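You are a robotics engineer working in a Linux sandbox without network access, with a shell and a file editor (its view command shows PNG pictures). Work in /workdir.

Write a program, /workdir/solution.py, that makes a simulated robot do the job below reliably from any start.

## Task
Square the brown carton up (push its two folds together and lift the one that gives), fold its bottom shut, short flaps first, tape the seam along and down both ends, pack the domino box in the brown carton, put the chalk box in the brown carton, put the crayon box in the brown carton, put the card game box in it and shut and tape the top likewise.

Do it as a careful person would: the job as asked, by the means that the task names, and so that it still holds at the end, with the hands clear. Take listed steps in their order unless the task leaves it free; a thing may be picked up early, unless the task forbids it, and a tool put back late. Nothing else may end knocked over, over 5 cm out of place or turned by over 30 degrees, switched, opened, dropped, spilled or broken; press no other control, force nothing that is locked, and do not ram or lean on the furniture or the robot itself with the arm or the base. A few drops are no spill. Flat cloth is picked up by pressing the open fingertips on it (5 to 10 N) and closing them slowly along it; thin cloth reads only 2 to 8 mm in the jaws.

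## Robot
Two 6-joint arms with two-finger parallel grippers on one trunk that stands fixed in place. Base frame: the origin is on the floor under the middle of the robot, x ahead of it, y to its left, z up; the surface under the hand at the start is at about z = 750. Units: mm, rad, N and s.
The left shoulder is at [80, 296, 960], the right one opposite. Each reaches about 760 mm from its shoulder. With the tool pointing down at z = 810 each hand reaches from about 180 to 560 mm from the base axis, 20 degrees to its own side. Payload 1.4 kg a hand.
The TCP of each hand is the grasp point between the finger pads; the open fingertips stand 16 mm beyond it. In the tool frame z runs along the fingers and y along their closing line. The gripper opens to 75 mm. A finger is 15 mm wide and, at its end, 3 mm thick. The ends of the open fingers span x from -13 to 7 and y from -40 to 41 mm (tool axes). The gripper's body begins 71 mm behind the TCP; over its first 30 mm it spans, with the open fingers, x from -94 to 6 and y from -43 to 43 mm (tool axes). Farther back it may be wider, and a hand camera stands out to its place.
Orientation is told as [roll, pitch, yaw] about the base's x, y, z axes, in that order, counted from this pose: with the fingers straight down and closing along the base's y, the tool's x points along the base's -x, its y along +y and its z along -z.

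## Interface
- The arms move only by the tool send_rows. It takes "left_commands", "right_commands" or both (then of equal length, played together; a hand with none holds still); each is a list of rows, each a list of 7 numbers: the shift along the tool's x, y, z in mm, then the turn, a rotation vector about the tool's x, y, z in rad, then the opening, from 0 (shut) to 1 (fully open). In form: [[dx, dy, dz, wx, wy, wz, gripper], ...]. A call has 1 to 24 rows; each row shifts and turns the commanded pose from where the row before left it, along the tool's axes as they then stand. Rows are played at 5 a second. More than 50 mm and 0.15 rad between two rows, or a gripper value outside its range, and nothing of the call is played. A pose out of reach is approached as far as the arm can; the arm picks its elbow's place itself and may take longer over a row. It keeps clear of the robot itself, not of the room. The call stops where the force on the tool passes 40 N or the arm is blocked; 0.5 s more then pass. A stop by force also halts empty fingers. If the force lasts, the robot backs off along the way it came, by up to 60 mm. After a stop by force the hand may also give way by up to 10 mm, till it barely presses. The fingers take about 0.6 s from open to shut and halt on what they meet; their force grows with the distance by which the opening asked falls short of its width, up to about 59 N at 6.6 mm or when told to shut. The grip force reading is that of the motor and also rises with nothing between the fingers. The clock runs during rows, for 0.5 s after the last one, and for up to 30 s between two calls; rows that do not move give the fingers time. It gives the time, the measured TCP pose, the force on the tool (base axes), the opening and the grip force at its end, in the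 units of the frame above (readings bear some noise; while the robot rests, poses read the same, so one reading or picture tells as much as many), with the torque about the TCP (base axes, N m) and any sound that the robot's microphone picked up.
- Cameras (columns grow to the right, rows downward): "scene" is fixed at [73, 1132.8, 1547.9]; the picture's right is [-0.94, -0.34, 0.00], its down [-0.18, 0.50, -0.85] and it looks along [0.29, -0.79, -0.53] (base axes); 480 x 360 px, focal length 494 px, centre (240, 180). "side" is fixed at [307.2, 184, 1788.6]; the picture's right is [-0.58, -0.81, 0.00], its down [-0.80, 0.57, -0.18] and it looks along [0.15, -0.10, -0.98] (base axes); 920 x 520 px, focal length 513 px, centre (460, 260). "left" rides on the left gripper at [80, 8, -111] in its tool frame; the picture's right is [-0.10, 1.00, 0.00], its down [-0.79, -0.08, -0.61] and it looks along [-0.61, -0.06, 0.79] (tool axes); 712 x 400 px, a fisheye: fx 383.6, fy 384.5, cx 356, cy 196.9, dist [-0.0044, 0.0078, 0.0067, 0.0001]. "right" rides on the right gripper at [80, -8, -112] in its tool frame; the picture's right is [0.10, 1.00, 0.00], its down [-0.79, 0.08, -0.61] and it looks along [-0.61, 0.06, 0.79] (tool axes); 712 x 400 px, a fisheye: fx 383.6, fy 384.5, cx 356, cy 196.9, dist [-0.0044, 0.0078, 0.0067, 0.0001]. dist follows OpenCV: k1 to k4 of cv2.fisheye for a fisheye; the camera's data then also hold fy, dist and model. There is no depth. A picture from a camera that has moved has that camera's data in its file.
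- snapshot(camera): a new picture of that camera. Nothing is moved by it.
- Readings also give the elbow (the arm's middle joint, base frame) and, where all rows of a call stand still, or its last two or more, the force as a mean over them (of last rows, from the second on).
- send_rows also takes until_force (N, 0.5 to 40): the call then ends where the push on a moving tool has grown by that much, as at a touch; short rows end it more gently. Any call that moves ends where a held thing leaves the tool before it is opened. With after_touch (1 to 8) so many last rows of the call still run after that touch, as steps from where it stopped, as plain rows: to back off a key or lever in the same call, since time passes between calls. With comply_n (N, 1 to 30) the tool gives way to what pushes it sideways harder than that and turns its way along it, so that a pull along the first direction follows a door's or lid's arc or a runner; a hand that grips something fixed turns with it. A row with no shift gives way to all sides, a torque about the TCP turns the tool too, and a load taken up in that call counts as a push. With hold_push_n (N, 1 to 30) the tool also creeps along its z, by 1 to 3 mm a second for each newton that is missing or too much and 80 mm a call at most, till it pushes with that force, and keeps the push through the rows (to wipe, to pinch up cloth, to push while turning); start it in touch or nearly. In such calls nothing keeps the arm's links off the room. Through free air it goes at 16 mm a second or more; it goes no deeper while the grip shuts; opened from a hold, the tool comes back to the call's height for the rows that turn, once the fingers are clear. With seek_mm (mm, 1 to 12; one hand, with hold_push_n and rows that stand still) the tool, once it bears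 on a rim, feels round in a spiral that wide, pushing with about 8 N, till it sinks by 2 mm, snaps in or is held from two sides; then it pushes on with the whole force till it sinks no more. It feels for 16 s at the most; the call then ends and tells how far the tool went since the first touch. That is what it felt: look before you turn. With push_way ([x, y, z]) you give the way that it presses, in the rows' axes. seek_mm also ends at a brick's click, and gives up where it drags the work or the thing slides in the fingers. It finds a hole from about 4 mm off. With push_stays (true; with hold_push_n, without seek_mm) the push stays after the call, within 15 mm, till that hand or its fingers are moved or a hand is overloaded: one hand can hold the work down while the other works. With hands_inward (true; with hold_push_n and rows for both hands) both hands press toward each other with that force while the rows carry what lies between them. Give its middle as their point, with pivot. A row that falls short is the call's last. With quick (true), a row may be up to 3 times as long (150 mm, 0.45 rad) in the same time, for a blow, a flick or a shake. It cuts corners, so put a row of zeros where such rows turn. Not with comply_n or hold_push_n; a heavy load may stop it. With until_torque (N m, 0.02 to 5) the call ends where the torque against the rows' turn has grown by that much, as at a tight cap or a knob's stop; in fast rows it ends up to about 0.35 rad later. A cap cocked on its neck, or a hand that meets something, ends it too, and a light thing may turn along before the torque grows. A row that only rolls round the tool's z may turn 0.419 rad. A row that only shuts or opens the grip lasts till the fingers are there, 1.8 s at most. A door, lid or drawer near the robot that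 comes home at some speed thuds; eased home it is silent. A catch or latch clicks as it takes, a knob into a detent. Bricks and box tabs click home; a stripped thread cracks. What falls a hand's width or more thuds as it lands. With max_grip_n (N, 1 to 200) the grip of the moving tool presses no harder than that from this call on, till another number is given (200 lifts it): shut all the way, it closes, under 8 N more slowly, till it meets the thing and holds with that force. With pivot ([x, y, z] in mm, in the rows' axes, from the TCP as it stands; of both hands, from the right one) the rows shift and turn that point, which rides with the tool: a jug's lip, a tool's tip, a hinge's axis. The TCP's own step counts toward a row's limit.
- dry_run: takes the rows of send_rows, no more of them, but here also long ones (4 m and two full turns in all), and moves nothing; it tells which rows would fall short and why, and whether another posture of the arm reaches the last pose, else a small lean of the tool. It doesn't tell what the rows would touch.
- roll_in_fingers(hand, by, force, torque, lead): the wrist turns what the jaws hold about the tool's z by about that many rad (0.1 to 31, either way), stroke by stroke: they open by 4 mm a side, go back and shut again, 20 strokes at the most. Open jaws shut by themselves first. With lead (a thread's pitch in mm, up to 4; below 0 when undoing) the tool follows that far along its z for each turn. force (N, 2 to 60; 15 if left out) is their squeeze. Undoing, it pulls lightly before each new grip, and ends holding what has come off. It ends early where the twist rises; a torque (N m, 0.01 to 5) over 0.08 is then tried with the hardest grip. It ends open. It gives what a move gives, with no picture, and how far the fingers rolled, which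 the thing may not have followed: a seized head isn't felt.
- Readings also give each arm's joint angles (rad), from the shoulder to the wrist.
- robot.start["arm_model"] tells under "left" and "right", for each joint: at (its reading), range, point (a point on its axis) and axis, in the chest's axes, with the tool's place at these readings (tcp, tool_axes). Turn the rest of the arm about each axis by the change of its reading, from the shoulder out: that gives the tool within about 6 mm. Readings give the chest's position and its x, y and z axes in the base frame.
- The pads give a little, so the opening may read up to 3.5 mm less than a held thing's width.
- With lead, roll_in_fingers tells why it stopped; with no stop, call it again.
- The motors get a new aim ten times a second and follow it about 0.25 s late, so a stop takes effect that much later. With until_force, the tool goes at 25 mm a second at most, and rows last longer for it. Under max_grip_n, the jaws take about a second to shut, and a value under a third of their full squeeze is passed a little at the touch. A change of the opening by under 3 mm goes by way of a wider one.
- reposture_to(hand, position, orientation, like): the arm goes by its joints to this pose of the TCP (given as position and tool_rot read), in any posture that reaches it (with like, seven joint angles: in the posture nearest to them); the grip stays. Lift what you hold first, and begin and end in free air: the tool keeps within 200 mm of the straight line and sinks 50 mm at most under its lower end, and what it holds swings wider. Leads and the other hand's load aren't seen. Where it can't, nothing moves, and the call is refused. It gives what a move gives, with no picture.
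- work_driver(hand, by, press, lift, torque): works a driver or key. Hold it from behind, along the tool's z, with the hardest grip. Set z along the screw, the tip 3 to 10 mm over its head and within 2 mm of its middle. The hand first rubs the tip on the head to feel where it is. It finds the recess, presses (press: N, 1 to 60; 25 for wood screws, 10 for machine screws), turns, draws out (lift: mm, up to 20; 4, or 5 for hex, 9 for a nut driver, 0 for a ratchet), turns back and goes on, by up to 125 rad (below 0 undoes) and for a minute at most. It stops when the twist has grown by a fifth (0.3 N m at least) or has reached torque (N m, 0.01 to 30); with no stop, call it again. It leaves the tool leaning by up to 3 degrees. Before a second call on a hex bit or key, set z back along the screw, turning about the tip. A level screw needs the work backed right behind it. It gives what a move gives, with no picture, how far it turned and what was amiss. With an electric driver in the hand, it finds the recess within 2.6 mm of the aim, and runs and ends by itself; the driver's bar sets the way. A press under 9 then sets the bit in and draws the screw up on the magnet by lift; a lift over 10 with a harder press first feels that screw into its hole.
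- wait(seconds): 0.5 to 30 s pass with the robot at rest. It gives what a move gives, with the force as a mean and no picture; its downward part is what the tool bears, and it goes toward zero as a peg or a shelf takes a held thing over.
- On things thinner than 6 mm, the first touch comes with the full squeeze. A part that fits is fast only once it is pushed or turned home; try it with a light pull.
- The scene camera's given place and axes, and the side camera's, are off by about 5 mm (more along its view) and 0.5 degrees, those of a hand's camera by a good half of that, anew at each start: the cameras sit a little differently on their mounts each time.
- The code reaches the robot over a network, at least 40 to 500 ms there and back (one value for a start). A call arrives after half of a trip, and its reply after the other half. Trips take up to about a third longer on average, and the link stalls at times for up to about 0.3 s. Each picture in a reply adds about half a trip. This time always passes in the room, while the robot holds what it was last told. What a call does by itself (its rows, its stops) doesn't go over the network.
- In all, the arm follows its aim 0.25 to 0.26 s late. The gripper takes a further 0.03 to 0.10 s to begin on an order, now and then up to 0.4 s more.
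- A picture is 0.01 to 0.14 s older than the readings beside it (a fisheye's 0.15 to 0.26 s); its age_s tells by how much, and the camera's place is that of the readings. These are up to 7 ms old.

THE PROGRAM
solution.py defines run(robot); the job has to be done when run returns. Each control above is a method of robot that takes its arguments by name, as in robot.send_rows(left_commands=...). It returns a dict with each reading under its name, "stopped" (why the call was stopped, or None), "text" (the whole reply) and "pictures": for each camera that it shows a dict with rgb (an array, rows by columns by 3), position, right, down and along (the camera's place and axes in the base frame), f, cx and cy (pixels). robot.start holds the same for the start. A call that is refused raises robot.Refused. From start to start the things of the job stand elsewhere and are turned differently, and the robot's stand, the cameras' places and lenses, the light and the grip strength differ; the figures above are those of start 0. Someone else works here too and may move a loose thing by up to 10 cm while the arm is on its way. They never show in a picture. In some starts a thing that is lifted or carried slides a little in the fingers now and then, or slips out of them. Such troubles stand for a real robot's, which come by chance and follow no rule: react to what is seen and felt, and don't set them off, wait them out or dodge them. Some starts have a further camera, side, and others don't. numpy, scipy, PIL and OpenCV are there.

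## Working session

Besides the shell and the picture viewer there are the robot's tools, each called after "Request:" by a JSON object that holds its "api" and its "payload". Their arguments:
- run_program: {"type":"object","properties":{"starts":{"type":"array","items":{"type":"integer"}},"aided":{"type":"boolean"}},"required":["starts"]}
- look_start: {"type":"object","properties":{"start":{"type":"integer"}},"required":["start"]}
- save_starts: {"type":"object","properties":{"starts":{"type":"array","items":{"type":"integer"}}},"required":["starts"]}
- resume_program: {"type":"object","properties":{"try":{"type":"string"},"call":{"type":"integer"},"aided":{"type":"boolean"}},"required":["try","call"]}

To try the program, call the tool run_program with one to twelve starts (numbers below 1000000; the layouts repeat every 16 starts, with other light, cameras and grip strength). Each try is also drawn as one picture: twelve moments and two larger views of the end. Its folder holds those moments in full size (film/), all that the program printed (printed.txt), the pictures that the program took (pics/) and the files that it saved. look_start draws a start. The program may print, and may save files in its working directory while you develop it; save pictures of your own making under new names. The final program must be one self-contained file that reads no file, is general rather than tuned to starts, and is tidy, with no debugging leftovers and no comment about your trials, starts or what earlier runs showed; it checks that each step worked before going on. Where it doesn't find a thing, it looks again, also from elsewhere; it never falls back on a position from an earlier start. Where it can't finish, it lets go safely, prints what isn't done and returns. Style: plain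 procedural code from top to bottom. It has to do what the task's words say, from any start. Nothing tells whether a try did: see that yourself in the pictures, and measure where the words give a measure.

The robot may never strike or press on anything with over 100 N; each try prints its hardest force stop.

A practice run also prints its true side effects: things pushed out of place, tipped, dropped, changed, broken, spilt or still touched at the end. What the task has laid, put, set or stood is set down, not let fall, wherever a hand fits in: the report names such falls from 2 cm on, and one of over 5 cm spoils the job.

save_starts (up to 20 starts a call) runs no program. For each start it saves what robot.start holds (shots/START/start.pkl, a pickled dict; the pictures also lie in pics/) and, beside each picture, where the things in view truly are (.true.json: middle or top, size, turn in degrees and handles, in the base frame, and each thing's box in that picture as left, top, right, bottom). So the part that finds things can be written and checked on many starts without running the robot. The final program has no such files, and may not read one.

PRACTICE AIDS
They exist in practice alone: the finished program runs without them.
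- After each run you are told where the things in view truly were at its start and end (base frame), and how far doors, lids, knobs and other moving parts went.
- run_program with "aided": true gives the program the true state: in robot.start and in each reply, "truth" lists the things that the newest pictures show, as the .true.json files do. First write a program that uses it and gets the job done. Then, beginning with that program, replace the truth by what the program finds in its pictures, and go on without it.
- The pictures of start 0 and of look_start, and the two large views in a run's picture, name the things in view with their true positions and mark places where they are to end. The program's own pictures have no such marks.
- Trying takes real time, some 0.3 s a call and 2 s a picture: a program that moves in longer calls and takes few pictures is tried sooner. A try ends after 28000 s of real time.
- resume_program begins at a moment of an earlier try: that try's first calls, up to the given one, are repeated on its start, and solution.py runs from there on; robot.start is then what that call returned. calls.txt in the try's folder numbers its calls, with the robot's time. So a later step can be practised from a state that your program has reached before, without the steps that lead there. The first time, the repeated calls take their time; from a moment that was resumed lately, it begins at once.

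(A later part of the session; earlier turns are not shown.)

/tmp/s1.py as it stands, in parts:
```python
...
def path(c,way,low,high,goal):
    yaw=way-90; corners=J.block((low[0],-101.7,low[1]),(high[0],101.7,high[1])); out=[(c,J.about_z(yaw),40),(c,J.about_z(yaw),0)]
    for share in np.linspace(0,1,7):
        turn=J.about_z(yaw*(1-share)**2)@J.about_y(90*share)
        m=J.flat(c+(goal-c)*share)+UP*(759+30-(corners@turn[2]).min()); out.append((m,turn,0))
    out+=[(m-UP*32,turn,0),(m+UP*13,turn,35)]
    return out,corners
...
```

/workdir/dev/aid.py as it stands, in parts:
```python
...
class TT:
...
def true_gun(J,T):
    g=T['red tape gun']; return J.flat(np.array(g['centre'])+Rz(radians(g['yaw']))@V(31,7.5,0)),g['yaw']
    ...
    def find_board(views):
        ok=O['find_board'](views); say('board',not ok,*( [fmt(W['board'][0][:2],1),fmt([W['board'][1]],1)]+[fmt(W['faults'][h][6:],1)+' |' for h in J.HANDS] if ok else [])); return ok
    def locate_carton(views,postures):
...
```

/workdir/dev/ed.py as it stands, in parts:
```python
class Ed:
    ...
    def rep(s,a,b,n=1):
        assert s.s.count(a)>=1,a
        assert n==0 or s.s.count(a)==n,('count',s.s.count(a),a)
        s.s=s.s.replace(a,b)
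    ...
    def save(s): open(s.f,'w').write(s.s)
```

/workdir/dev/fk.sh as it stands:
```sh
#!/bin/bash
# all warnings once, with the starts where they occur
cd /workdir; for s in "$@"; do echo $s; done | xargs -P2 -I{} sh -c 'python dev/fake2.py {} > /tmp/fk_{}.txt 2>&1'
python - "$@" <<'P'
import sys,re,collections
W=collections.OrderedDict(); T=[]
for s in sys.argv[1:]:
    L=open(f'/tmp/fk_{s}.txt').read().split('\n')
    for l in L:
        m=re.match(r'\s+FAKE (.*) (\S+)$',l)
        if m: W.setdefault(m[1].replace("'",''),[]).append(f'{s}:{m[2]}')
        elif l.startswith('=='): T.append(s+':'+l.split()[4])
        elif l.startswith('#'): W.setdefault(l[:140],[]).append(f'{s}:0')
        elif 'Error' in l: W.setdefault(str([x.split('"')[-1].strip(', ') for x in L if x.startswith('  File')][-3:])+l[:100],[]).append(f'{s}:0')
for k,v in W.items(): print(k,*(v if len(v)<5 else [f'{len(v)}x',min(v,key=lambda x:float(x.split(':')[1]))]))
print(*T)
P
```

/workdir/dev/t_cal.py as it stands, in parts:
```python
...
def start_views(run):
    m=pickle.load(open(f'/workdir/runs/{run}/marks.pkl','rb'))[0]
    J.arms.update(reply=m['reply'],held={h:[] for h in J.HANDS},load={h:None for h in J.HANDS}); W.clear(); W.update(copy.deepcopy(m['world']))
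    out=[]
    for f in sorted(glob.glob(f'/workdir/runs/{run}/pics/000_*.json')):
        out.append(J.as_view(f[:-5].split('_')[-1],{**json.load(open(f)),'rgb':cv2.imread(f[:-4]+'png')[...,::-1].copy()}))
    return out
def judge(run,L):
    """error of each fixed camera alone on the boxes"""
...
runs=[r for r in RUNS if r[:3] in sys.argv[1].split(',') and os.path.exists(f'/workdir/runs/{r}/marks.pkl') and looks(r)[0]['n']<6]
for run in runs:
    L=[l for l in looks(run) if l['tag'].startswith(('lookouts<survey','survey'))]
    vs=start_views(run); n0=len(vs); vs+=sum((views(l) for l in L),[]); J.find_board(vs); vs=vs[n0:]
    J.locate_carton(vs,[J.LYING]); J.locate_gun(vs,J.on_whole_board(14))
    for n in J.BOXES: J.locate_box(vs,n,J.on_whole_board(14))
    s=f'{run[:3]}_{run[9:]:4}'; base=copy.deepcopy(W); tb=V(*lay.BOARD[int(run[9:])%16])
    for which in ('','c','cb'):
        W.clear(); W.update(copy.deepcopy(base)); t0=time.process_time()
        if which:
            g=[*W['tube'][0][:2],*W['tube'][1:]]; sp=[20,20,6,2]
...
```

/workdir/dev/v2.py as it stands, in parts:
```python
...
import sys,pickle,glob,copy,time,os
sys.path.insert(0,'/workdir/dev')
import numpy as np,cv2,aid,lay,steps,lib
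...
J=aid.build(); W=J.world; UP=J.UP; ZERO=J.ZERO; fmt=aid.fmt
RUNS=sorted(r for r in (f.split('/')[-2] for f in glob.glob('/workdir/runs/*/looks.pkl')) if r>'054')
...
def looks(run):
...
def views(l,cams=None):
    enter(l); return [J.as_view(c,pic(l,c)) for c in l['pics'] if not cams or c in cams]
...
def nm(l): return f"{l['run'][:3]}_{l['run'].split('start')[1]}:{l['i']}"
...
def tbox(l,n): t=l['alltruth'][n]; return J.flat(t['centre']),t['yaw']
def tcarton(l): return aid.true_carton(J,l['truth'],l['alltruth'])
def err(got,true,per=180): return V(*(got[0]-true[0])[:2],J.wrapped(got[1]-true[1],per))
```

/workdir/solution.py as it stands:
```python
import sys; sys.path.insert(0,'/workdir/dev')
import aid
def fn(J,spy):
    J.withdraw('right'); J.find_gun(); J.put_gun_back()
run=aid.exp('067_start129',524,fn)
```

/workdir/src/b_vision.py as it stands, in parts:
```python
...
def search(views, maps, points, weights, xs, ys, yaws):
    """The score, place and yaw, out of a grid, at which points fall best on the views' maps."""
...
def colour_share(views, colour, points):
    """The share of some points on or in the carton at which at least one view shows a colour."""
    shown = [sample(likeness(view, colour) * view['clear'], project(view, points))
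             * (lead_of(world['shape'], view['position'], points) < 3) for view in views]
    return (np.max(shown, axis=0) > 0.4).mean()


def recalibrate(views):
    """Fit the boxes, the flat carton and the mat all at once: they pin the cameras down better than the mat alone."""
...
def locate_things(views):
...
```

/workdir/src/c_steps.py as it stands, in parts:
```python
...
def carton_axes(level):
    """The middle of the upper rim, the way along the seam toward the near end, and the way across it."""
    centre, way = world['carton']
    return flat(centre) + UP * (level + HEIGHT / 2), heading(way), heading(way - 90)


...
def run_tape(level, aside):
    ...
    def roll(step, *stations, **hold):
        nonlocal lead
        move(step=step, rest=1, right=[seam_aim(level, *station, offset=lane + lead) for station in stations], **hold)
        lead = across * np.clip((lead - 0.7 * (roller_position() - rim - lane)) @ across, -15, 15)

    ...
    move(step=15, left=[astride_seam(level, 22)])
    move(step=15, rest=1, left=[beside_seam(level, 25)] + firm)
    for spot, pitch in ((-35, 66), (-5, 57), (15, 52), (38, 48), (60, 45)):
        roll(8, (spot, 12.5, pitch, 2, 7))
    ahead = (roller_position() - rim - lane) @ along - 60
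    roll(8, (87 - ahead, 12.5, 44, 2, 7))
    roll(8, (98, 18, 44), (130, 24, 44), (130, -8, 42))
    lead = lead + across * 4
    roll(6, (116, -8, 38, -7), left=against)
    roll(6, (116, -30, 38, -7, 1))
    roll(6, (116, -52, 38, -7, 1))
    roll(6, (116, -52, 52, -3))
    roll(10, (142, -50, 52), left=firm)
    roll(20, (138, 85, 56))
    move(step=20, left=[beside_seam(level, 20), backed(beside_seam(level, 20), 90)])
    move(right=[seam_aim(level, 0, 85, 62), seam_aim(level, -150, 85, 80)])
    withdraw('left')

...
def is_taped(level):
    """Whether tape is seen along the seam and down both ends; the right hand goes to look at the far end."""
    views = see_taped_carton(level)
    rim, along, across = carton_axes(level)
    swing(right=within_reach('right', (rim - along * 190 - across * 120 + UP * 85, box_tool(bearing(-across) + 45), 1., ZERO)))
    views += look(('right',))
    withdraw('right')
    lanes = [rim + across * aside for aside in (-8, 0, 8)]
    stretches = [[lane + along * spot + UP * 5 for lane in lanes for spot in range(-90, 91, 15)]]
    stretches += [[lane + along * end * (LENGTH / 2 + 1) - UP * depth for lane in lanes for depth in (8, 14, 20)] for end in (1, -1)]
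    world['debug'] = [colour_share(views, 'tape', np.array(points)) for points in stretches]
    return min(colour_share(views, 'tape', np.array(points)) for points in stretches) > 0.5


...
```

Request:
{"api": "resume_program", "payload": {"try": "067_start129", "call": 524, "aided": true}}

```text
start 129: the program ran to its end; ended at 1032 s after 54 calls; force stops 0; side effects: none; picture: runs/068_start129/film.png
truly, at the start (base frame, mm): brown carton middle [390.0, -20.0, 761.0], turned -90.0 degrees; domino box middle [510.0, 218.0, 777.0], turned 137.0 degrees; brown carton inside top [345.0, -20.0, 832.0], turned -90.0 degrees; chalk box middle [345.0, -323.0, 774.0], turned 108.0 degrees; crayon box middle [341.0, 237.0, 773.0], turned -31.0 degrees; card game box middle [497.0, -297.0, 771.0], turned -7.0 degrees; base tier left door middle [343.0, 380.0, 871.0], turned to 0.0 degrees (shut 0.0, open 150.0); base tier left snap bead middle [221.0, 583.0, 967.0], slid to 0.0 (shut 0.0, open 4.0); base tier left side panel middle [220.0, 583.0, 872.0], turned to 90.0 degrees (shut 0.0, open 90.0); base tier front snap bead middle [453.0, 382.0, 967.0], slid to 0.0 (shut 0.0, open 4.0); base tier door frame middle [453.0, 379.0, 846.0], turned to 90.0 degrees (shut 0.0, open 90.0); brown carton back bottom flap middle [304.0, -160.0, 770.0], turned to 0.0 degrees (shut 90.0, open 0.0); brown carton right bottom flap middle [308.0, -190.0, 763.0], turned to -0.0 degrees (shut 90.0, open 0.0); brown carton back wall middle [390.0, -160.0, 770.0], turned to 178.0 degrees (shut 90.0, open 0.0); brown carton right wall middle [390.0, -190.0, 763.0], turned to 2.0 degrees (shut 90.0, open 0.0); black work board middle [390.0, -90.0,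 754.0], turned -90.0 degrees
truly, at the end (base frame, mm): brown carton middle [444.0, 59.0, 811.0], turned -30.0 degrees; domino box middle [357.0, 29.0, 784.0], turned -119.0 degrees; brown carton inside top [408.0, -3.0, 767.0], turned -30.0 degrees; chalk box middle [452.0, -51.0, 781.0], turned -124.0 degrees; crayon box middle [400.0, -10.0, 776.0], turned 61.0 degrees; card game box middle [403.0, -14.0, 802.0], turned 59.0 degrees; brown carton left top flap middle [352.0, 30.0, 858.0], turned to 89.8 degrees (shut 90.0, open 0.0); brown carton left wall middle [321.0, 47.0, 811.0], turned to 88.8 degrees (shut 90.0, open 0.0); brown carton front top flap middle [426.0, 28.0, 862.0], turned to 89.7 degrees (shut 90.0, open 0.0); base tier left door middle [353.0, 362.0, 871.0], turned to 0.0 degrees (shut 0.0, open 150.0); brown carton back top flap middle [392.0, -36.0, 862.0], turned to 90.1 degrees (shut 90.0, open 0.0); red tape gun middle [396.0, -449.0, 788.0], turned 0.0 degrees; base tier front snap bead middle [462.0, 366.0, 967.0], slid to 0.0 (shut 0.0, open 4.0); brown carton left bottom flap middle [352.0, 30.0, 764.0], turned to 89.7 degrees (shut 90.0, open 0.0); brown carton back wall middle [374.0, -67.0, 811.0], turned to 91.2 degrees (shut 90.0, open 0.0); brown carton right top flap middle [466.0, -38.0, 858.0], turned to 89.8 degrees (shut 90.0, open 0.0)
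truly, parts that move: base tier left door turns from 0 (shut) to 150 (open) degrees: 0 at the start, 0 to 0 on the way, 0 at the end; base tier left snap bead slides from 0 (shut) to 4 (open) mm: 0 at the start, 0 to 0 on the way, 0 at the end; base tier left side panel turns from 0 (shut) to 90 (open) degrees: 90 at the start, 90 to 90 on the way, 90 at the end; base tier front snap bead slides from 0 (shut) to 4 (open) mm: 0 at the start, 0 to 0 on the way, 0 at the end; base tier door frame turns from 0 (shut) to 90 (open) degrees: 90 at the start, 90 to 90 on the way, 90 at the end; brown carton back bottom flap turns from 90 (shut) to 0 (open) degrees: 0 at the start, 0 to 90.3 on the way, 90 at the end; brown carton right bottom flap turns from 90 (shut) to 0 (open) degrees: -0 at the start, -0 to 142.5 on the way, 89.7 at the end; brown carton back wall turns from 90 (shut) to 0 (open) degrees: 178 at the start, 45 to 178 on the way, 91.2 at the end
All steps are done.
t 1030.5 cpu 3 MB 153 C 409 -4 811 top 0.00 0.00 1.00 az 150 th 89 b 90 ? ? ? t 90 90 90 90
```

```bash
cd /workdir; cat dev/tp.sh; cat dev/tstat.py; bash dev/tp.sh 067_start130 | cut -c1-420; python3 dev/tstat.py 067 | cut -c1-250
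```

```text
grep "run_tape" runs/$1/trace.txt | sed 's/.*run_tape:\([0-9]*\).*| C \([0-9-]* [0-9-]*\).*roller/\1/; s/heard: //' | tr '\n' '|' | sed 's/|819/\n819/g'; echo; grep "roller\|is_taped\|FAIL" runs/$1/vis.txt | cut -c1-150
import re,glob,sys,numpy as np
np.set_printoptions(linewidth=200,precision=1,suppress=True)
P=[]
for f in sorted(glob.glob('runs/*/trace.txt')):
    r=f.split('/')[1]
    if r<sys.argv[1]: continue
    cur=[]
    for l in open(f):
        m=re.search(r'roller (\S+) (\S+) (\S+)',l)
        if m and ' roll:' in l: cur.append((*map(float,m.groups()),'rip' in l))
        if 'snap' in l and 'heard' in l and cur: P.append((r,np.array(cur))); cur=[]
        if 'look:' in l and 'run_tape' in l: cur=[]
for r,c in P:
    print(r[:3]+r[9:],' '.join(f"{a:3.0f}{'*' if k else ' '}" for _,a,_,k in c))
print(P[-1][1][:,0])
827 -154 1 69 |828 -151 -3 36 |839 -139 0 -56 |840 -117 6 -55 |841 -117 3 -53 |843 -117 3 -27 rip|844 -115 7 0 rip|845 -115 3 41 rip|847 -88 -1 35 |849 -87 2 14 |850 -85 1 12 |851 -50 3 12 rip|853 -49 3 12 |854 -47 4 12 rip|856 -18 7 12 rip|856 11 9 12 rip|856 31 6 13 rip|856 53 4 13 rip|856 75 3 13 rip|858 87 3 12 rip|859 134 -1 -8 |861 64 -32 13 snap|862 54 -21 13 |863 49 -18 13 |864 60 16 14 rip|865 140 11 -49 |86
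27 c254 ok roller -4 true -3.7 0.79 cpu1
29 c301 FAIL is_taped False [(1.0),(0.22),(1.0)] cpu0
30 c306 FAIL carton 880.0 e 1.1 2.5 -0.1 flaps 49 85 58 85 true 90 90 90 90 ((0.60),[(0.6),(0.6)]) cpu1
34 c338 ok roller -2 true -1.8 0.55 cpu0
36 c385 ok is_taped True [(1.0),(0.66),(1.0)] cpu0
66 c666 ok roller -7 true -4.5 0.81 cpu1
68 c713 FAIL is_taped False [(1.0),(0.0),(1.0)] cpu0
69 c718 FAIL carton 811.3 e 1.2 2.4 0.3 flaps 45 84 52 85 true 90 90 90 90 ((0.61),[(0.62),(0.62)]) cpu1
73 c750 ok roller -4 true -2.3 0.49 cpu1
75 c797 ok is_taped True [(1.0),(0.55),(1.0)] cpu0
067128   5    9    7    8*   7*   8    2   10    7*   8*   9*  12*  10*   8*   9*   9    1*   4*  14*  13*  14 
067128  11   11    3    7    7*  11*
067128   9*   4    4   10   11*   9*  10*  11*   7*   9*   7*   7    1*   4*  11*  13*
067128  13 
067129   1    7    6    7*   6*   7    2   10   10*   9*  13*  13*  12*   9*  10*   9    3*   7*  12*  13*  13 
067129  15   19   -4    3    3*   8*
067129   8*   4   -1    8   11*   7*   8*   8*   6*   6*   5*   6   -4*   1*  10*  11*
067129  10 
067130   0    6    3    3*   7*   3*  -1    2    1    3*   7*   9*   6*   4*   3*   3*  -1  -32 
067130 -21  -18   16*  11    6 
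067130   2    4    6    7*  13*   3    0    3    1    7*   9*   9*   7*   4*   5*   5*   0  -31*
067130 -22  -18   16*  16    5 
067130   4    6    8*  10*
067130  19*  -1    2    2    3    9*  10*   8*   7*   7*   5*   6*   3  -33 
067130 -23  -19   17*  13    4 
067130   3    4    8*   9*
067130  20*  -1    1    0    1*   5*   9*   8*   7*   4*   5*   4*   1  -31*
067130 -24  -21   18*   9    4 
067131  -2    2    3    4*   3*   5   -0    4    5*   7*   8*   4*   5*   1*   2*   2*  -5   -2*   3*   4*   6 
067131   8    6   -2    0    1*   8*
067131   7*  -1   -4    8    6*   2*   3*   4*   2*  -0*   1*   1*  -5   -5*  -0*   4*
067131   6*
067133   3    7    7    7*   7*   9    3   10*   7   12*  11*  10*  10*   7*   7*   7    3*   5*  13*  13*  14 
067133   9   12   -0    4    3*   6*
067133   6*   2    0    2    6*   5*   6*   6*   5*   3*   4*   4   -0*   2*   7*   7*
067133   8 
067134  -2    2    1    4*   4*   3    0    5    7*   5*   7*   8*   6*   5*   5*   5   -2*   0*  10*  10*  11 
067134  10    8    0    4    2*   3*
067134   6*  -2   -4   13    5*  -2*   0*   1*   0*  -0*  -0*  -1* -11*  -6*   2*   3*
067134   7   -4   -1 
067137   1    3    5    6*   6*   4    1    4*   6*   6*   7*   6*   4*   4*   3*   3*  -1   -2*   4*   6*   8 
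067137   7    9    2    3    7*  10*
067137  12*  -2*  -0    1    6    6*   8*   8*   4*   5*   5*   5*  -0   -1*   5*   7*
067137   9 
067140   4    5    3    6*   9*   9    5    4    5*  10*   7*   8*   6*   7*   6*   5*   1    3*   7*   8*   8 
067140  10    9    3    2    4*   6*
067140   6*  -0    1    6    8*   5*   7*   7*   3*   0*   1*   1*  -0   -2*   3*   4*
067140   5 
067141   2    6    6    9*   8*   1*  -2    5    2*   5*   8*   8*   7*   3*   2*   4*   1  -29*
067141 -20  -17   15*  15    5 
067141   3    7    7*   7*
067141  17*  -4    0    1    5*   7*   7*   7*   3*   4*   4*   4*   0  -31*
067141 -22  -19   17*   9    5 
067143  -5   -1   -3    0*   0*  -0   -3    1   -1*  -1*   4*   5*   2*   0*   2*   2*  -5*   2*   5*   6*   5 
067143   5    5   -4   -0   -1*   5*
067143   5*  -5   -6   -1    3*   2*   4*   5*   3*   2*   4*   2   -0*   4*  11*  10*
067143  12*
[116.]
```

```bash
cd /workdir; for r in 067_start130 067_start141 067_start140; do echo $r; grep -E "run_tape:(858|859|861|862|863|864|865)" runs/$r/trace.txt | sed 's/ b [?0-9 -]* t [?0-9 -]*/ /; s/top [-0-9. ]*//; s/roll:836<run_tape://' | cut -c1-170 | head -14; done; grep is_taped runs/067_start141/vis.txt; sed -n '/def true_gun/,/^def /p' dev/lib.py
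```

```text
067_start130
272 t521 858 r[-6 3 0 F 1 -1 3 w22] | C 398 14 880 az 152 th 88 roller 87 3 12 heard: rip
273 t526 859 r[1 -2 -0 F 1 -1 -4 w22] | C 398 14 880 az 152 th 88 roller 134 -1 -8 
274 t528 861 l[-11 4 -3 F 2 1 19 w0] r[29 -30 -5 F 0 -0 -4 w22] | C 397 13 880 az 152 th 88 roller 64 -32 13 heard: snap
275 t531 862 r[32 -33 9 F -1 0 2 w22] | C 397 13 880 az 152 th 88 roller 54 -21 13 
276 t533 863 r[34 -33 26 F -1 0 4 w22] | C 397 13 880 az 152 th 88 roller 49 -18 13 
277 t536 864 r[25 -19 42 F -0 -2 3 w22] | C 397 13 880 az 152 th 88 roller 60 16 14 heard: rip
278 t538 865 l[-10 3 -2 F 0 2 16 w0] r[1 -3 -1 F -0 -0 -4 w22] | C 396 13 880 az 152 th 88 roller 140 11 -49 
356 t691 858 r[-5 3 2 F -0 -0 4 w22] | C 398 8 880 az 152 th 88 roller 89 5 12 heard: rip
357 t696 859 r[1 -1 1 F -1 -1 -4 w22] | C 398 7 880 az 152 th 88 roller 136 0 -8 
358 t698 861 l[-11 5 -5 F 3 0 19 w0] r[29 -30 -3 F 0 0 -3 w22] | C 398 7 880 az 152 th 88 roller 64 -31 14 heard: rip, snap
359 t701 862 r[33 -34 11 F -0 0 0 w22] | C 398 7 880 az 152 th 88 roller 55 -22 13 
360 t703 863 r[34 -32 26 F -1 0 3 w22] | C 398 7 880 az 152 th 88 roller 49 -18 13 
361 t706 864 r[26 -18 44 F -1 -1 3 w22] | C 398 7 880 az 152 th 88 roller 62 16 13 heard: rip
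362 t708 865 l[-8 4 -2 F -1 2 17 w0] r[2 2 8 F 0 2 -2 w22] | C 398 7 880 az 152 th 88 roller 147 16 -43 
067_start141
253 t390 858 r[-6 3 -1 F 1 -3 3 w22] | C 403 18 880 az 152 th 90 roller 86 4 13 heard: rip
254 t394 859 r[-2 -0 1 F 1 -0 -4 w22] | C 403 18 880 az 152 th 90 roller 137 1 -8 
255 t396 861 l[-8 5 -2 F 2 -1 17 w0] r[28 -28 -4 F 1 -2 -4 w22] | C 402 17 880 az 152 th 90 roller 64 -29 13 heard: rip, snap
256 t398 862 r[31 -32 10 F -0 -1 0 w22] | C 402 17 880 az 152 th 90 roller 56 -20 14 
257 t400 863 r[33 -31 26 F -1 0 3 w22] | C 402 17 880 az 152 th 90 roller 50 -17 12 
258 t403 864 r[25 -18 43 F -0 -1 4 w22] | C 402 17 880 az 152 th 90 roller 57 15 14 heard: rip
259 t405 865 l[-6 4 -1 F 0 3 17 w0] r[1 -0 6 F 1 -0 -4 w22] | C 402 17 880 az 152 th 90 roller 144 15 -45 
546 t831 858 r[-10 3 0 F 1 -1 4 w22] | C 408 24 811 az 151 th 90 roller 87 4 12 heard: rip
547 t836 859 r[-3 -1 1 F 0 -0 -4 w22] | C 408 24 811 az 151 th 90 roller 137 0 -7 
548 t838 861 l[-12 7 -4 F 2 1 18 w0] r[27 -30 -5 F 0 -0 -4 w22] | C 408 24 811 az 152 th 90 roller 64 -31 13 heard: rip, snap
549 t840 862 r[29 -33 7 F -0 -1 0 w22] | C 408 24 811 az 152 th 90 roller 55 -22 13 
550 t842 863 r[31 -30 24 F -1 0 3 w22] | C 408 23 811 az 151 th 90 roller 49 -19 14 
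551 t844 864 r[23 -16 42 F 1 -0 2 w22] | C 408 23 811 az 151 th 90 roller 60 17 14 heard: rip
552 t846 865 l[-9 6 -2 F -1 2 15 w0] r[-1 -1 3 F 1 0 -4 w22] | C 408 23 811 az 151 th 90 roller 142 9 -46 
067_start140
259 t385 858 r[-3 3 2 F 1 -1 3 w22] | C 393 -6 880 az 152 th 88 roller 84 5 13 heard: rip
260 t389 859 r[1 -0 -1 F 0 0 -4 w22] | C 393 -7 880 az 152 th 88 roller 131 1 -10 
261 t392 861 l[-16 4 -6 F 2 -0 18 w0] r[5 -6 -1 F -7 3 -3 w22] | C 394 -7 880 az 153 th 88 roller 115 3 -10 heard: rip
262 t394 862 r[5 -5 -3 F -5 4 -4 w22] | C 394 -7 880 az 153 th 88 roller 115 7 -34 heard: rip
263 t395 863 r[5 -6 -1 F -6 3 -3 w22] | C 394 -7 880 az 153 th 88 roller 114 8 -54 heard: rip
264 t398 864 r[2 -3 -8 F -2 1 -5 w22] | C 394 -7 880 az 153 th 88 roller 117 8 -61 heard: snap
265 t400 865 l[-13 3 -3 F -1 2 16 w0] r[1 -2 -4 F 0 -0 -5 w22] | C 394 -8 880 az 153 th 88 roller 143 10 -57 
574 t835 858 r[-5 3 3 F 1 -0 4 w22] | C 401 -7 811 az 151 th 89 roller 85 1 12 heard: rip
575 t839 859 r[1 1 1 F 0 0 -3 w22] | C 401 -7 811 az 151 th 89 roller 131 -0 -11 
576 t842 861 l[-15 7 -6 F 4 -0 18 w0] r[3 -6 1 F -6 3 -4 w22] | C 401 -7 811 az 151 th 89 roller 116 -2 -10 heard: rip
577 t844 862 r[3 -4 -2 F -6 2 -3 w22] | C 401 -7 811 az 151 th 89 roller 115 3 -34 heard: rip
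578 t845 863 r[3 -3 -1 F -5 2 -3 w22] | C 401 -7 811 az 151 th 89 roller 116 4 -56 heard: rip, snap, rip
579 t848 864 r[2 -1 -3 F -3 2 -3 w22] | C 401 -7 811 az 151 th 89 roller 116 5 -58 heard: snap
580 t850 865 l[-11 6 -4 F -0 2 17 w0] r[1 -0 -1 F -0 -1 -4 w22] | C 401 -7 811 az 151 th 89 roller 143 5 -56 
27 c282 ok is_taped True [(1.0),(0.66),(1.0)] cpu0
54 c576 ok is_taped True [(1.0),(0.66),(1.0)] cpu0
def true_gun(g,G0):
    c=np.array(g['centre']); hd=np.array(g['handles'][0])
    def f(w):
        G=Rot.from_rotvec(w).as_matrix()@G0
        return np.r_[G@V(-93,-17,0)-(hd-c),1.6*(degrees(acos(np.clip(G[2,2],-1,1)))-g['tilt']),1.6*hypot(*G[:2,0])*degrees(wrap(atan2(G[1,0],G[0,0])-radians(g['yaw']))),0.01*w]
    G=Rot.from_rotvec(least_squares(f,np.zeros(3)).x).as_matrix()@G0
    return c+G@V(141,-50,-2),G

def hold_gun(grip,W=3.7):
```

```bash
cd /workdir; cat > dev/t_near.py <<'E'
import re,glob,sys
for f in sorted(glob.glob('runs/*/trace.txt')):
    r=f.split('/')[1]
    if r<sys.argv[1]: continue
    L=[l for l in open(f) if ' roll:' in l and 'roller' in l]
    G=lambda l:tuple(map(float,re.search(r'roller (\S+) (\S+) (\S+)',l).groups()))
    for i,l in enumerate(L):
        g=G(l)
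        if g[0]>120 and i and 70<G(L[i-1])[0]<105 and G(L[i-1])[2]>5:
            print(r[:3]+r[9:].rjust(4),' | '.join(' '.join(f'{x:4.0f}' for x in G(m))+(' S' if 'snap' in m else '  ') for m in L[i:i+5]))
E
python3 dev/t_near.py 058 | sort -k4,4n | cut -c1-130; grep -n "roll(8, (98, 18, 44)" src_v*/c_steps.py | cut -c1-120
```

```text
058  99  122  -26  -36   |  132   11  -10   |  117    4  -10   |  114   -1  -34   |  115   -1  -57 S
058 109  126  -23  -40   |  136   13  -12   |  116    1  -13   |  114    0  -34   |  116    1  -57  
058 104  126  -21  -38   |  139   17  -13   |  116    1  -11   |  115    0  -34   |  114    3  -56 S
058 108  123  -20  -37   |  134   15   -9   |  116    3   -9   |  116    2  -34   |  116    2  -55 S
058  99  122  -19  -38   |  132    7  -11   |  115    0  -10   |  115   -3  -33   |  116   -1  -56  
058 107  126  -18  -37   |  131   10  -17   |  115    4  -16   |  116    4  -42   |  115    5  -63 S
058 111  125  -18  -37   |  133    6  -17   |  115    2  -14   |  115    2  -38   |  116    0  -61 S
058 101  123  -17  -31   |  131    9  -14   |  116    4  -13   |  115    2  -36   |  115    2  -58 S
058 104  124  -17  -36   |  135   20  -11   |  118   10  -11   |  116    8  -32   |  116    7  -56  
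058 109  127  -17  -27   |  135    8  -10   |  115   -0   -9   |  117    1  -35   |  115    2  -55 S
058 110  123  -17  -33   |  131    9  -10   |  116    2  -11   |  115    2  -34   |  116    3  -57  
058 105  124  -15  -35   |  135   14  -15   |  115    6  -13   |  117    7  -37   |  114    7  -58  
058 108  124  -15  -33   |  134   14  -12   |  116    3  -12   |  116    1  -35   |  115    3  -56  
058 111  124  -12  -41   |  133   13  -13   |  114    7  -11   |  116    8  -35   |  116    9  -56  
067 134  127  -11  -21   |  115   -6  -25   |  116    2  -48   |  116    3  -70 S |  119    7  -65  
058 107  123   -8  -36   |  132   15  -17   |  114   10  -13   |  114   11  -35   |  115   13  -58  
058 101  123   -6  -26   |  133    8  -13   |  116    4  -11   |  115    4  -34   |  114    6  -57  
064 114  135   -6  -10   |  116   -4   -8   |  114   -2  -30   |  116    3  -55   |  115    4  -59 S
067 131  131   -5  -15   |  115   -5  -15   |  115   -0  -39   |  115    4  -60 S |  118    6  -63 S
067 131  133   -5  -15   |  116   -2  -15   |  116    3  -39   |  115    4  -60   |  117    6  -63 S
067 143  128   -5  -16   |  117    2  -16   |  116    5  -38   |  115    6  -60   |  119    5  -65 S
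067 129  132   -4  -13   |  115    1  -14   |  117   10  -38   |  115   11  -59 S |  116   10  -62 S
063 114  132   -3  -11   |  116   -5  -10   |  115   -1  -33   |  115    4  -55   |  115    5  -60 S
062 127  132   -2  -13   |  116   -3  -13   |  117    5  -36   |  116    7  -58   |  116    7  -62 S
067 134  130   -2  -16   |  116    0  -16   |  115   10  -39   |  116   10  -61   |  117   11  -65 S
067 130  134   -1   -8   |   64  -32   13 S |   54  -21   13   |   49  -18   13   |   60   16   14  
067 137  134   -1  -13   |  115   -2  -10   |  116    4  -34   |  114    6  -56   |  116    8  -62 S
067 130  136    0   -8   |   64  -31   14 S |   55  -22   13   |   49  -18   13   |   62   16   13  
067 133  128   -0   -9   |  115    2   -9   |  116    7  -33   |  116    7  -54 S |  115    8  -56 S
067 137  133   -0  -10   |  116   -1  -11   |  115    5  -33   |  115    7  -55 S |  117    9  -58 S
067 140  131   -0  -11   |  116   -2  -10   |  115    3  -34   |  116    4  -56 S |  116    5  -58 S
067 141  137    0   -7   |   64  -31   13 S |   55  -22   13   |   49  -19   14   |   60   17   14  
067 143  125   -0  -18   |  116    4  -19   |  115   11  -42   |  116   10  -64 S |  116   12  -62 S
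067 128  130    1  -13   |  117    4  -14   |  116   11  -36   |  116   13  -58 S |  117   13  -61 S
067 128  130    1  -14   |  116    4  -15   |  115   14  -38   |  115   13  -59   |  117   14  -64 S
067 130  133    1   -6   |   59  -31   15 S |   52  -24   13   |   46  -21   13   |   59   18   14  
067 140  131    1  -10   |  115    3  -10   |  115    7  -34   |  114    8  -54   |  117    8  -61 S
067 141  137    1   -8   |   64  -29   13 S |   56  -20   14   |   50  -17   12   |   57   15   14  
067 129  131    3  -14   |  115    7  -11   |  114   12  -35   |  116   13  -59   |  117   13  -63 S
067 130  133    3   -6   |   57  -33   15 S |   49  -23   14   |   44  -19   14   |   57   17   14  
067 133  131    3  -12   |  117    5  -10   |  117   13  -34   |  116   13  -55   |  119   14  -60 S
065 114  130    4   -8   |  116    3   -7   |  116    6  -31   |  115   10  -52   |  117   10  -58 S
065 114  130   19   -8   |  115   20   -8   |  116   24  -31   |  115   28  -54   |  117   30  -60 S
src_v10/c_steps.py:859:    roll(8, (98, 18, 44), (130, 24, 44), (130, -8, 42))
src_v3/c_steps.py:756:    roll(8, (98, 18, 44), (130, 24, 44), (130, -8, 42))
src_v4/c_steps.py:756:    roll(8, (98, 18, 44), (130, 24, 44), (130, -8, 42))
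src_v5/c_steps.py:829:    roll(8, (98, 18, 44), (130, 24, 44), (130, -8, 42))
src_v6/c_steps.py:829:    roll(8, (98, 18, 44), (130, 24, 44), (130, -8, 42))
src_v7/c_steps.py:846:    roll(8, (98, 18, 44), (130, 24, 44), (130, -8, 42))
src_v8/c_steps.py:852:    roll(8, (98, 18, 44), (130, 24, 44), (130, -8, 42))
src_v9/c_steps.py:852:    roll(8, (98, 18, 44), (130, 24, 44), (130, -8, 42))
```

```bash
cd /workdir; cat > /tmp/e1.py <<'E'
import sys; sys.path.insert(0,'/workdir/dev')
from ed import Ed
e=Ed('src/c_steps.py')
e.rep("(130, 24, 44), (130, -8, 42))","(130, 24, 44), (130, -16, 42))")
e.rep("roll(6, (116, -8, 38, -7), left=against)","roll(6, (116, -16, 38, -7), left=against)")
e.rep("roll(6, (116, -30, 38, -7, 1))","roll(6, (116, -34, 38, -7, 1))")
e.save()
E
python3 /tmp/e1.py; cat > dev/t_ends.py <<'E'
from v2 import *
for run in [r for r in RUNS if r[:3] in sys.argv[1].split(',')]:
    L=looks(run)
    for i,l in enumerate(L):
        if l['tag'].startswith('is_taped') and list(l['pics'])==['right']:
            p=L[i-1]; lv=l['world']['posture']; vs=views(p); W['flaps'][lv]=J.SHUT
            if not J.locate_carton(vs,[lv]): print(nm(l),'no carton'); continue
            vs+=views(l); rim,along,across=J.carton_axes(lv); lanes=[rim+across*a for a in(-8,0,8)]
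            print(nm(l),' | '.join(' '.join(f"{J.colour_share(vs,'tape',np.array([q+along*end*(J.LENGTH/2+1)-UP*d for q in lanes])):.1f}" for d in(8,14,20,26,32,38,44,50,56)) for end in(1,-1)),flush=True)
E
cd dev; python3 t_ends.py 067 > /tmp/a.txt & cd /workdir/dev; python3 t_ends.py 058,062,065; wait; cat /tmp/a.txt
```

```text
058_101:27 1.0 1.0 1.0 1.0 1.0 1.0 1.0 1.0 1.0 | 1.0 1.0 1.0 1.0 1.0 1.0 1.0 1.0 1.0
058_101:54 1.0 1.0 1.0 1.0 1.0 1.0 1.0 1.0 1.0 | 1.0 1.0 1.0 1.0 1.0 1.0 1.0 1.0 1.0
058_104:24 1.0 1.0 1.0 1.0 1.0 1.0 1.0 1.0 0.0 | 1.0 1.0 1.0 1.0 1.0 1.0 1.0 1.0 1.0
058_104:51 1.0 1.0 1.0 1.0 1.0 1.0 1.0 1.0 1.0 | 1.0 1.0 1.0 1.0 1.0 1.0 1.0 1.0 1.0
058_105:24 1.0 1.0 1.0 1.0 1.0 1.0 1.0 1.0 1.0 | 1.0 1.0 1.0 1.0 1.0 1.0 1.0 1.0 1.0
058_107:23 1.0 1.0 1.0 1.0 1.0 1.0 1.0 1.0 0.0 | 1.0 1.0 1.0 1.0 1.0 1.0 1.0 1.0 1.0
058_107:55 1.0 1.0 1.0 1.0 1.0 1.0 1.0 1.0 1.0 | 1.0 1.0 1.0 1.0 1.0 1.0 1.0 1.0 1.0
058_108:27 1.0 1.0 1.0 1.0 1.0 1.0 1.0 1.0 0.3 | 1.0 1.0 1.0 1.0 1.0 1.0 1.0 1.0 1.0
058_108:54 1.0 1.0 1.0 1.0 1.0 1.0 1.0 1.0 1.0 | 1.0 1.0 1.0 1.0 1.0 1.0 1.0 1.0 1.0
058_109:27 1.0 1.0 1.0 1.0 1.0 1.0 1.0 1.0 1.0 | 1.0 1.0 1.0 1.0 1.0 1.0 1.0 1.0 1.0
058_109:54 1.0 1.0 1.0 1.0 1.0 1.0 1.0 1.0 1.0 | 1.0 1.0 1.0 1.0 1.0 1.0 1.0 1.0 1.0
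058_110:27 1.0 1.0 1.0 1.0 1.0 1.0 1.0 1.0 0.0 | 1.0 1.0 1.0 1.0 1.0 1.0 1.0 1.0 1.0
058_110:54 1.0 1.0 1.0 1.0 1.0 1.0 1.0 1.0 1.0 | 1.0 1.0 1.0 1.0 1.0 1.0 1.0 1.0 1.0
058_111:30 1.0 1.0 1.0 1.0 1.0 1.0 1.0 1.0 1.0 | 1.0 1.0 1.0 1.0 1.0 1.0 1.0 1.0 0.0
058_111:57 1.0 1.0 1.0 1.0 1.0 1.0 1.0 1.0 1.0 | 1.0 1.0 1.0 1.0 1.0 1.0 1.0 1.0 1.0
058_99:29 1.0 1.0 1.0 1.0 1.0 1.0 1.0 1.0 0.0 | 1.0 1.0 1.0 1.0 1.0 1.0 1.0 1.0 1.0
058_99:56 1.0 1.0 1.0 1.0 1.0 1.0 1.0 1.0 1.0 | 1.0 1.0 1.0 1.0 1.0 1.0 1.0 1.0 1.0
062_127:29 1.0 1.0 1.0 1.0 1.0 1.0 1.0 1.0 1.0 | 1.0 1.0 1.0 1.0 1.0 1.0 1.0 1.0 1.0
065_114:7 0.3 0.0 0.0 0.0 0.0 0.0 0.0 0.0 0.0 | 1.0 1.0 1.0 1.0 1.0 1.0 1.0 1.0 1.0
065_114:13 1.0 1.0 1.0 1.0 1.0 1.0 1.0 1.0 0.3 | 1.0 1.0 1.0 1.0 1.0 1.0 1.0 1.0 1.0
067_128:39 1.0 1.0 1.0 1.0 1.0 1.0 1.0 1.0 1.0 | 1.0 1.0 1.0 1.0 1.0 1.0 1.0 1.0 1.0
067_128:81 1.0 1.0 1.0 1.0 1.0 1.0 1.0 1.0 1.0 | 1.0 1.0 1.0 1.0 1.0 1.0 1.0 1.0 1.0
067_129:21 1.0 1.0 1.0 1.0 1.0 1.0 1.0 1.0 0.0 | 1.0 1.0 1.0 1.0 1.0 1.0 1.0 1.0 1.0
067_129:48 1.0 1.0 1.0 1.0 1.0 1.0 1.0 1.0 1.0 | 1.0 1.0 1.0 1.0 1.0 1.0 1.0 1.0 1.0
067_130:29 0.7 0.0 0.0 0.0 0.0 0.0 0.0 0.0 0.0 | 1.0 1.0 1.0 1.0 1.0 1.0 1.0 1.0 1.0
067_130:36 1.0 0.7 0.3 0.0 0.0 0.0 0.0 0.0 0.0 | 1.0 1.0 1.0 1.0 1.0 1.0 1.0 1.0 1.0
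067_130:68 0.0 0.0 0.0 0.0 0.0 0.0 0.0 0.0 0.0 | 1.0 1.0 1.0 1.0 1.0 1.0 1.0 1.0 1.0
067_130:75 1.0 0.7 0.0 0.0 0.0 0.0 0.0 0.0 0.0 | 1.0 1.0 1.0 1.0 1.0 1.0 1.0 1.0 1.0
067_131:29 1.0 1.0 1.0 1.0 1.0 1.0 1.0 1.0 0.0 | 1.0 1.0 1.0 1.0 1.0 1.0 1.0 1.0 1.0
067_131:74 1.0 1.0 1.0 1.0 1.0 1.0 1.0 1.0 1.0 | 1.0 1.0 1.0 1.0 1.0 1.0 1.0 1.0 1.0
067_133:27 1.0 1.0 1.0 1.0 1.0 1.0 1.0 1.0 1.0 | 1.0 1.0 1.0 1.0 1.0 1.0 1.0 1.0 1.0
067_133:54 1.0 1.0 1.0 1.0 1.0 1.0 1.0 1.0 1.0 | 1.0 1.0 1.0 1.0 1.0 1.0 1.0 1.0 1.0
067_134:29 1.0 1.0 1.0 1.0 1.0 1.0 1.0 1.0 1.0 | 1.0 1.0 1.0 1.0 1.0 1.0 1.0 1.0 1.0
067_134:56 1.0 1.0 1.0 1.0 1.0 1.0 1.0 1.0 1.0 | 1.0 1.0 1.0 1.0 1.0 1.0 1.0 1.0 1.0
067_137:27 1.0 1.0 1.0 1.0 1.0 1.0 1.0 1.0 1.0 | 1.0 1.0 1.0 1.0 1.0 1.0 1.0 1.0 1.0
067_137:63 1.0 1.0 1.0 1.0 1.0 1.0 1.0 1.0 1.0 | 1.0 1.0 1.0 1.0 1.0 1.0 1.0 1.0 1.0
067_140:27 1.0 1.0 1.0 1.0 1.0 1.0 1.0 1.0 1.0 | 1.0 1.0 1.0 1.0 1.0 1.0 1.0 1.0 1.0
067_140:57 1.0 1.0 1.0 1.0 1.0 1.0 1.0 1.0 1.0 | 1.0 1.0 1.0 1.0 1.0 1.0 1.0 1.0 1.0
067_141:27 1.0 1.0 0.0 0.0 0.0 0.0 0.0 0.0 0.0 | 1.0 1.0 1.0 1.0 1.0 1.0 1.0 1.0 1.0
067_141:54 1.0 1.0 0.0 0.0 0.0 0.0 0.0 0.0 0.0 | 1.0 1.0 1.0 1.0 1.0 1.0 1.0 1.0 1.0
067_143:40 1.0 1.0 1.0 1.0 1.0 1.0 1.0 1.0 1.0 | 1.0 1.0 1.0 1.0 1.0 1.0 1.0 1.0 1.0
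067_143:70 1.0 1.0 1.0 1.0 1.0 1.0 1.0 1.0 1.0 | 1.0 1.0 1.0 1.0 1.0 1.0 1.0 1.0 1.0
```

```bash
cd /workdir; cat > /tmp/e1.py <<'E'
import sys; sys.path.insert(0,'/workdir/dev')
from ed import Ed
e=Ed('src/c_steps.py')
e.rep("for depth in (8, 14, 20)] for end in (1, -1)]","for depth in (10, 20, 30, 40)]\n                  for end in (1, -1)]")
e.rep("for points in stretches) > 0.5","for points in stretches) > 0.7")
e.save()
E
python3 /tmp/e1.py; cd dev; python3 - <<'E'
s=open('t_cal.py').read(); s=s[:s.index('for run in runs:')]+'''for run in runs:
    L=[l for l in looks(run) if l['tag'].startswith(('lookouts<survey','survey'))]; t0=time.process_time()
    vs=start_views(run); n0=len(vs); vs+=sum((views(l) for l in L),[]); J.find_board(vs); vs=vs[n0:]; s=f'{run[:3]}_{run[9:]:4}'
    for k in (0,1):
        if k: J.recalibrate(vs)
        J.locate_things(vs); l=L[-1]; tn=tcarton(l)[1]
        s+=f" | C {fmt(V(*W['tube'][0][:2],*W['tube'][1:])-V(*tn))} G {fmt(err(W['gun'],aid.true_gun(J,l['alltruth'])))} B {max(np.abs(err(W['boxes'][n],tbox(l,n))).max() for n in J.BOXES):.0f}"
    print(s,{c:fmt(e) for c,e in judge(run,L).items()},f'{time.process_time()-t0:.0f}s',flush=True)
'''
open('t_cal2.py','w').write(s)
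E
(timeout 560 python3 t_cal2.py 067 > /tmp/c1.txt 2>&1 &) ; timeout 560 python3 t_cal2.py 058 > /tmp/c2.txt 2>&1; sleep 10; cat /tmp/c1.txt /tmp/c2.txt
```

```text
067_128  | C 1 3 -0 -1 G -0 -1 -0 B 1 | C 0 3 -0 -1 G 1 -1 0 B 1 {'scene': '-1 2', 'side': '-1 -0'} 34s
067_129  | C -2 0 -0 1 G -2 2 0 B 5 | C -1 -1 -0 0 G 0 1 -0 B 2 {'scene': '-3 -2', 'side': '-0 2'} 41s
067_130  | C 3 3 -0 -1 G 4 3 0 B 3 | C 2 3 -0 -0 G 3 2 0 B 3 {'scene': '1 0', 'side': '1 1'} 31s
067_131  | C 0 0 -0 0 G 1 -2 -0 B 3 | C 1 0 -0 -0 G 2 -2 -0 B 3 {'scene': '-1 -1', 'side': '-0 -3'} 33s
067_133  | C 2 2 -0 0 G -0 -1 -1 B 2 | C 1 2 -0 -0 G -0 -2 -1 B 2 {'scene': '-0 -2', 'side': '2 -1'} 35s
067_134  | C 1 1 -0 0 G -0 -1 -0 B 2 | C 1 1 -0 -0 G 0 -2 0 B 3 {'scene': '0 -1', 'side': '1 -3'} 37s
067_137  | C -2 1 -0 -0 G -1 -1 -0 B 3 | C -1 2 -0 -0 G -0 -1 -0 B 2 {'scene': '-4 0', 'side': '-2 -2'} 33s
067_140  | C 1 1 -0 -0 G -0 2 -0 B 1 | C 1 1 -0 -0 G -0 1 -1 B 1 {'scene': '1 0', 'side': '1 0'} 31s
067_141  | C -1 -2 -0 -0 G -1 0 -1 B 2 | C 0 1 -0 -0 G -0 -0 -1 B 1 {'scene': '1 0', 'side': '-1 0'} 40s
067_143  | C 0 -0 -0 0 G 1 -1 -0 B 3 | C 1 0 -0 -0 G 1 -2 -1 B 3 {'scene': '-1 -2', 'side': '1 -3'} 32s
058_101  | C -1 2 -0 0 G -1 -0 -0 B 2 | C 0 1 0 -1 G 0 -1 -0 B 2 {'scene': '-0 -2', 'side': '-1 -1'} 34s
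058_103  | C 0 -3 -1 -0 G -0 -2 0 B 2 | C 2 1 -0 -1 G 1 -1 -1 B 2 {'scene': '-1 -2', 'side': '1 -0'} 28s
058_104  | C 1 2 -0 -0 G -0 1 -1 B 1 | C 2 2 -0 -1 G 0 0 -1 B 2 {'scene': '0 -0', 'side': '1 -1'} 32s
058_105  | C 2 1 0 -0 G 3 -1 -0 B 2 | C 1 1 0 -0 G 3 -1 -0 B 2 {'scene': '0 -2', 'side': '2 -2'} 32s
058_107  | C 0 4 -0 0 G 2 3 0 B 3 | C 0 3 -0 0 G 3 2 0 B 3 {'scene': '-2 2', 'side': '1 1'} 37s
058_108  | C 1 0 -0 0 G 1 -1 -1 B 2 | C 2 1 -0 -0 G 2 0 -1 B 1 {'scene': '0 0', 'side': '1 -0'} 36s
058_109  | C 1 1 -0 0 G -0 -1 -1 B 1 | C 2 1 -0 -0 G 1 -1 -1 B 2 {'scene': '0 -1', 'side': '1 -1'} 39s
058_110  | C 1 1 -0 0 G 1 -0 -1 B 1 | C 2 2 -0 -0 G 1 -1 -1 B 1 {'scene': '1 -0', 'side': '1 -1'} 36s
058_111  | C 2 -3 -0 -0 G 1 -2 -1 B 3 | C 2 -1 -0 -0 G 1 -3 -1 B 3 {'scene': '1 -4', 'side': '1 -3'} 39s
058_99   | C 0 -1 -0 0 G -0 -3 -0 B 3 | C 1 -0 -0 -0 G 1 -2 -0 B 3 {'scene': '-2 -2', 'side': '0 -3'} 33s
```

```bash
cd /workdir; cp -r src src_v11; printf "import sys; sys.path.insert(0,'/workdir/dev')\nimport aid\nrun=aid.make(False)\n" > solution.py; bash dev/fk.sh 1 2 | cut -c1-150
```

```text
domino box left [open_tube:391, attempt:27] 1:-3
carton left [set_creases:436, attempt:27] 1:-3 2:-3
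hand-hand [fold_short_flaps:606, attempt:27] 1:-15 2:-15
hand-hand [fold_long_flaps:644, attempt:27] 1:-2 2:-2
1:726 2:784
```

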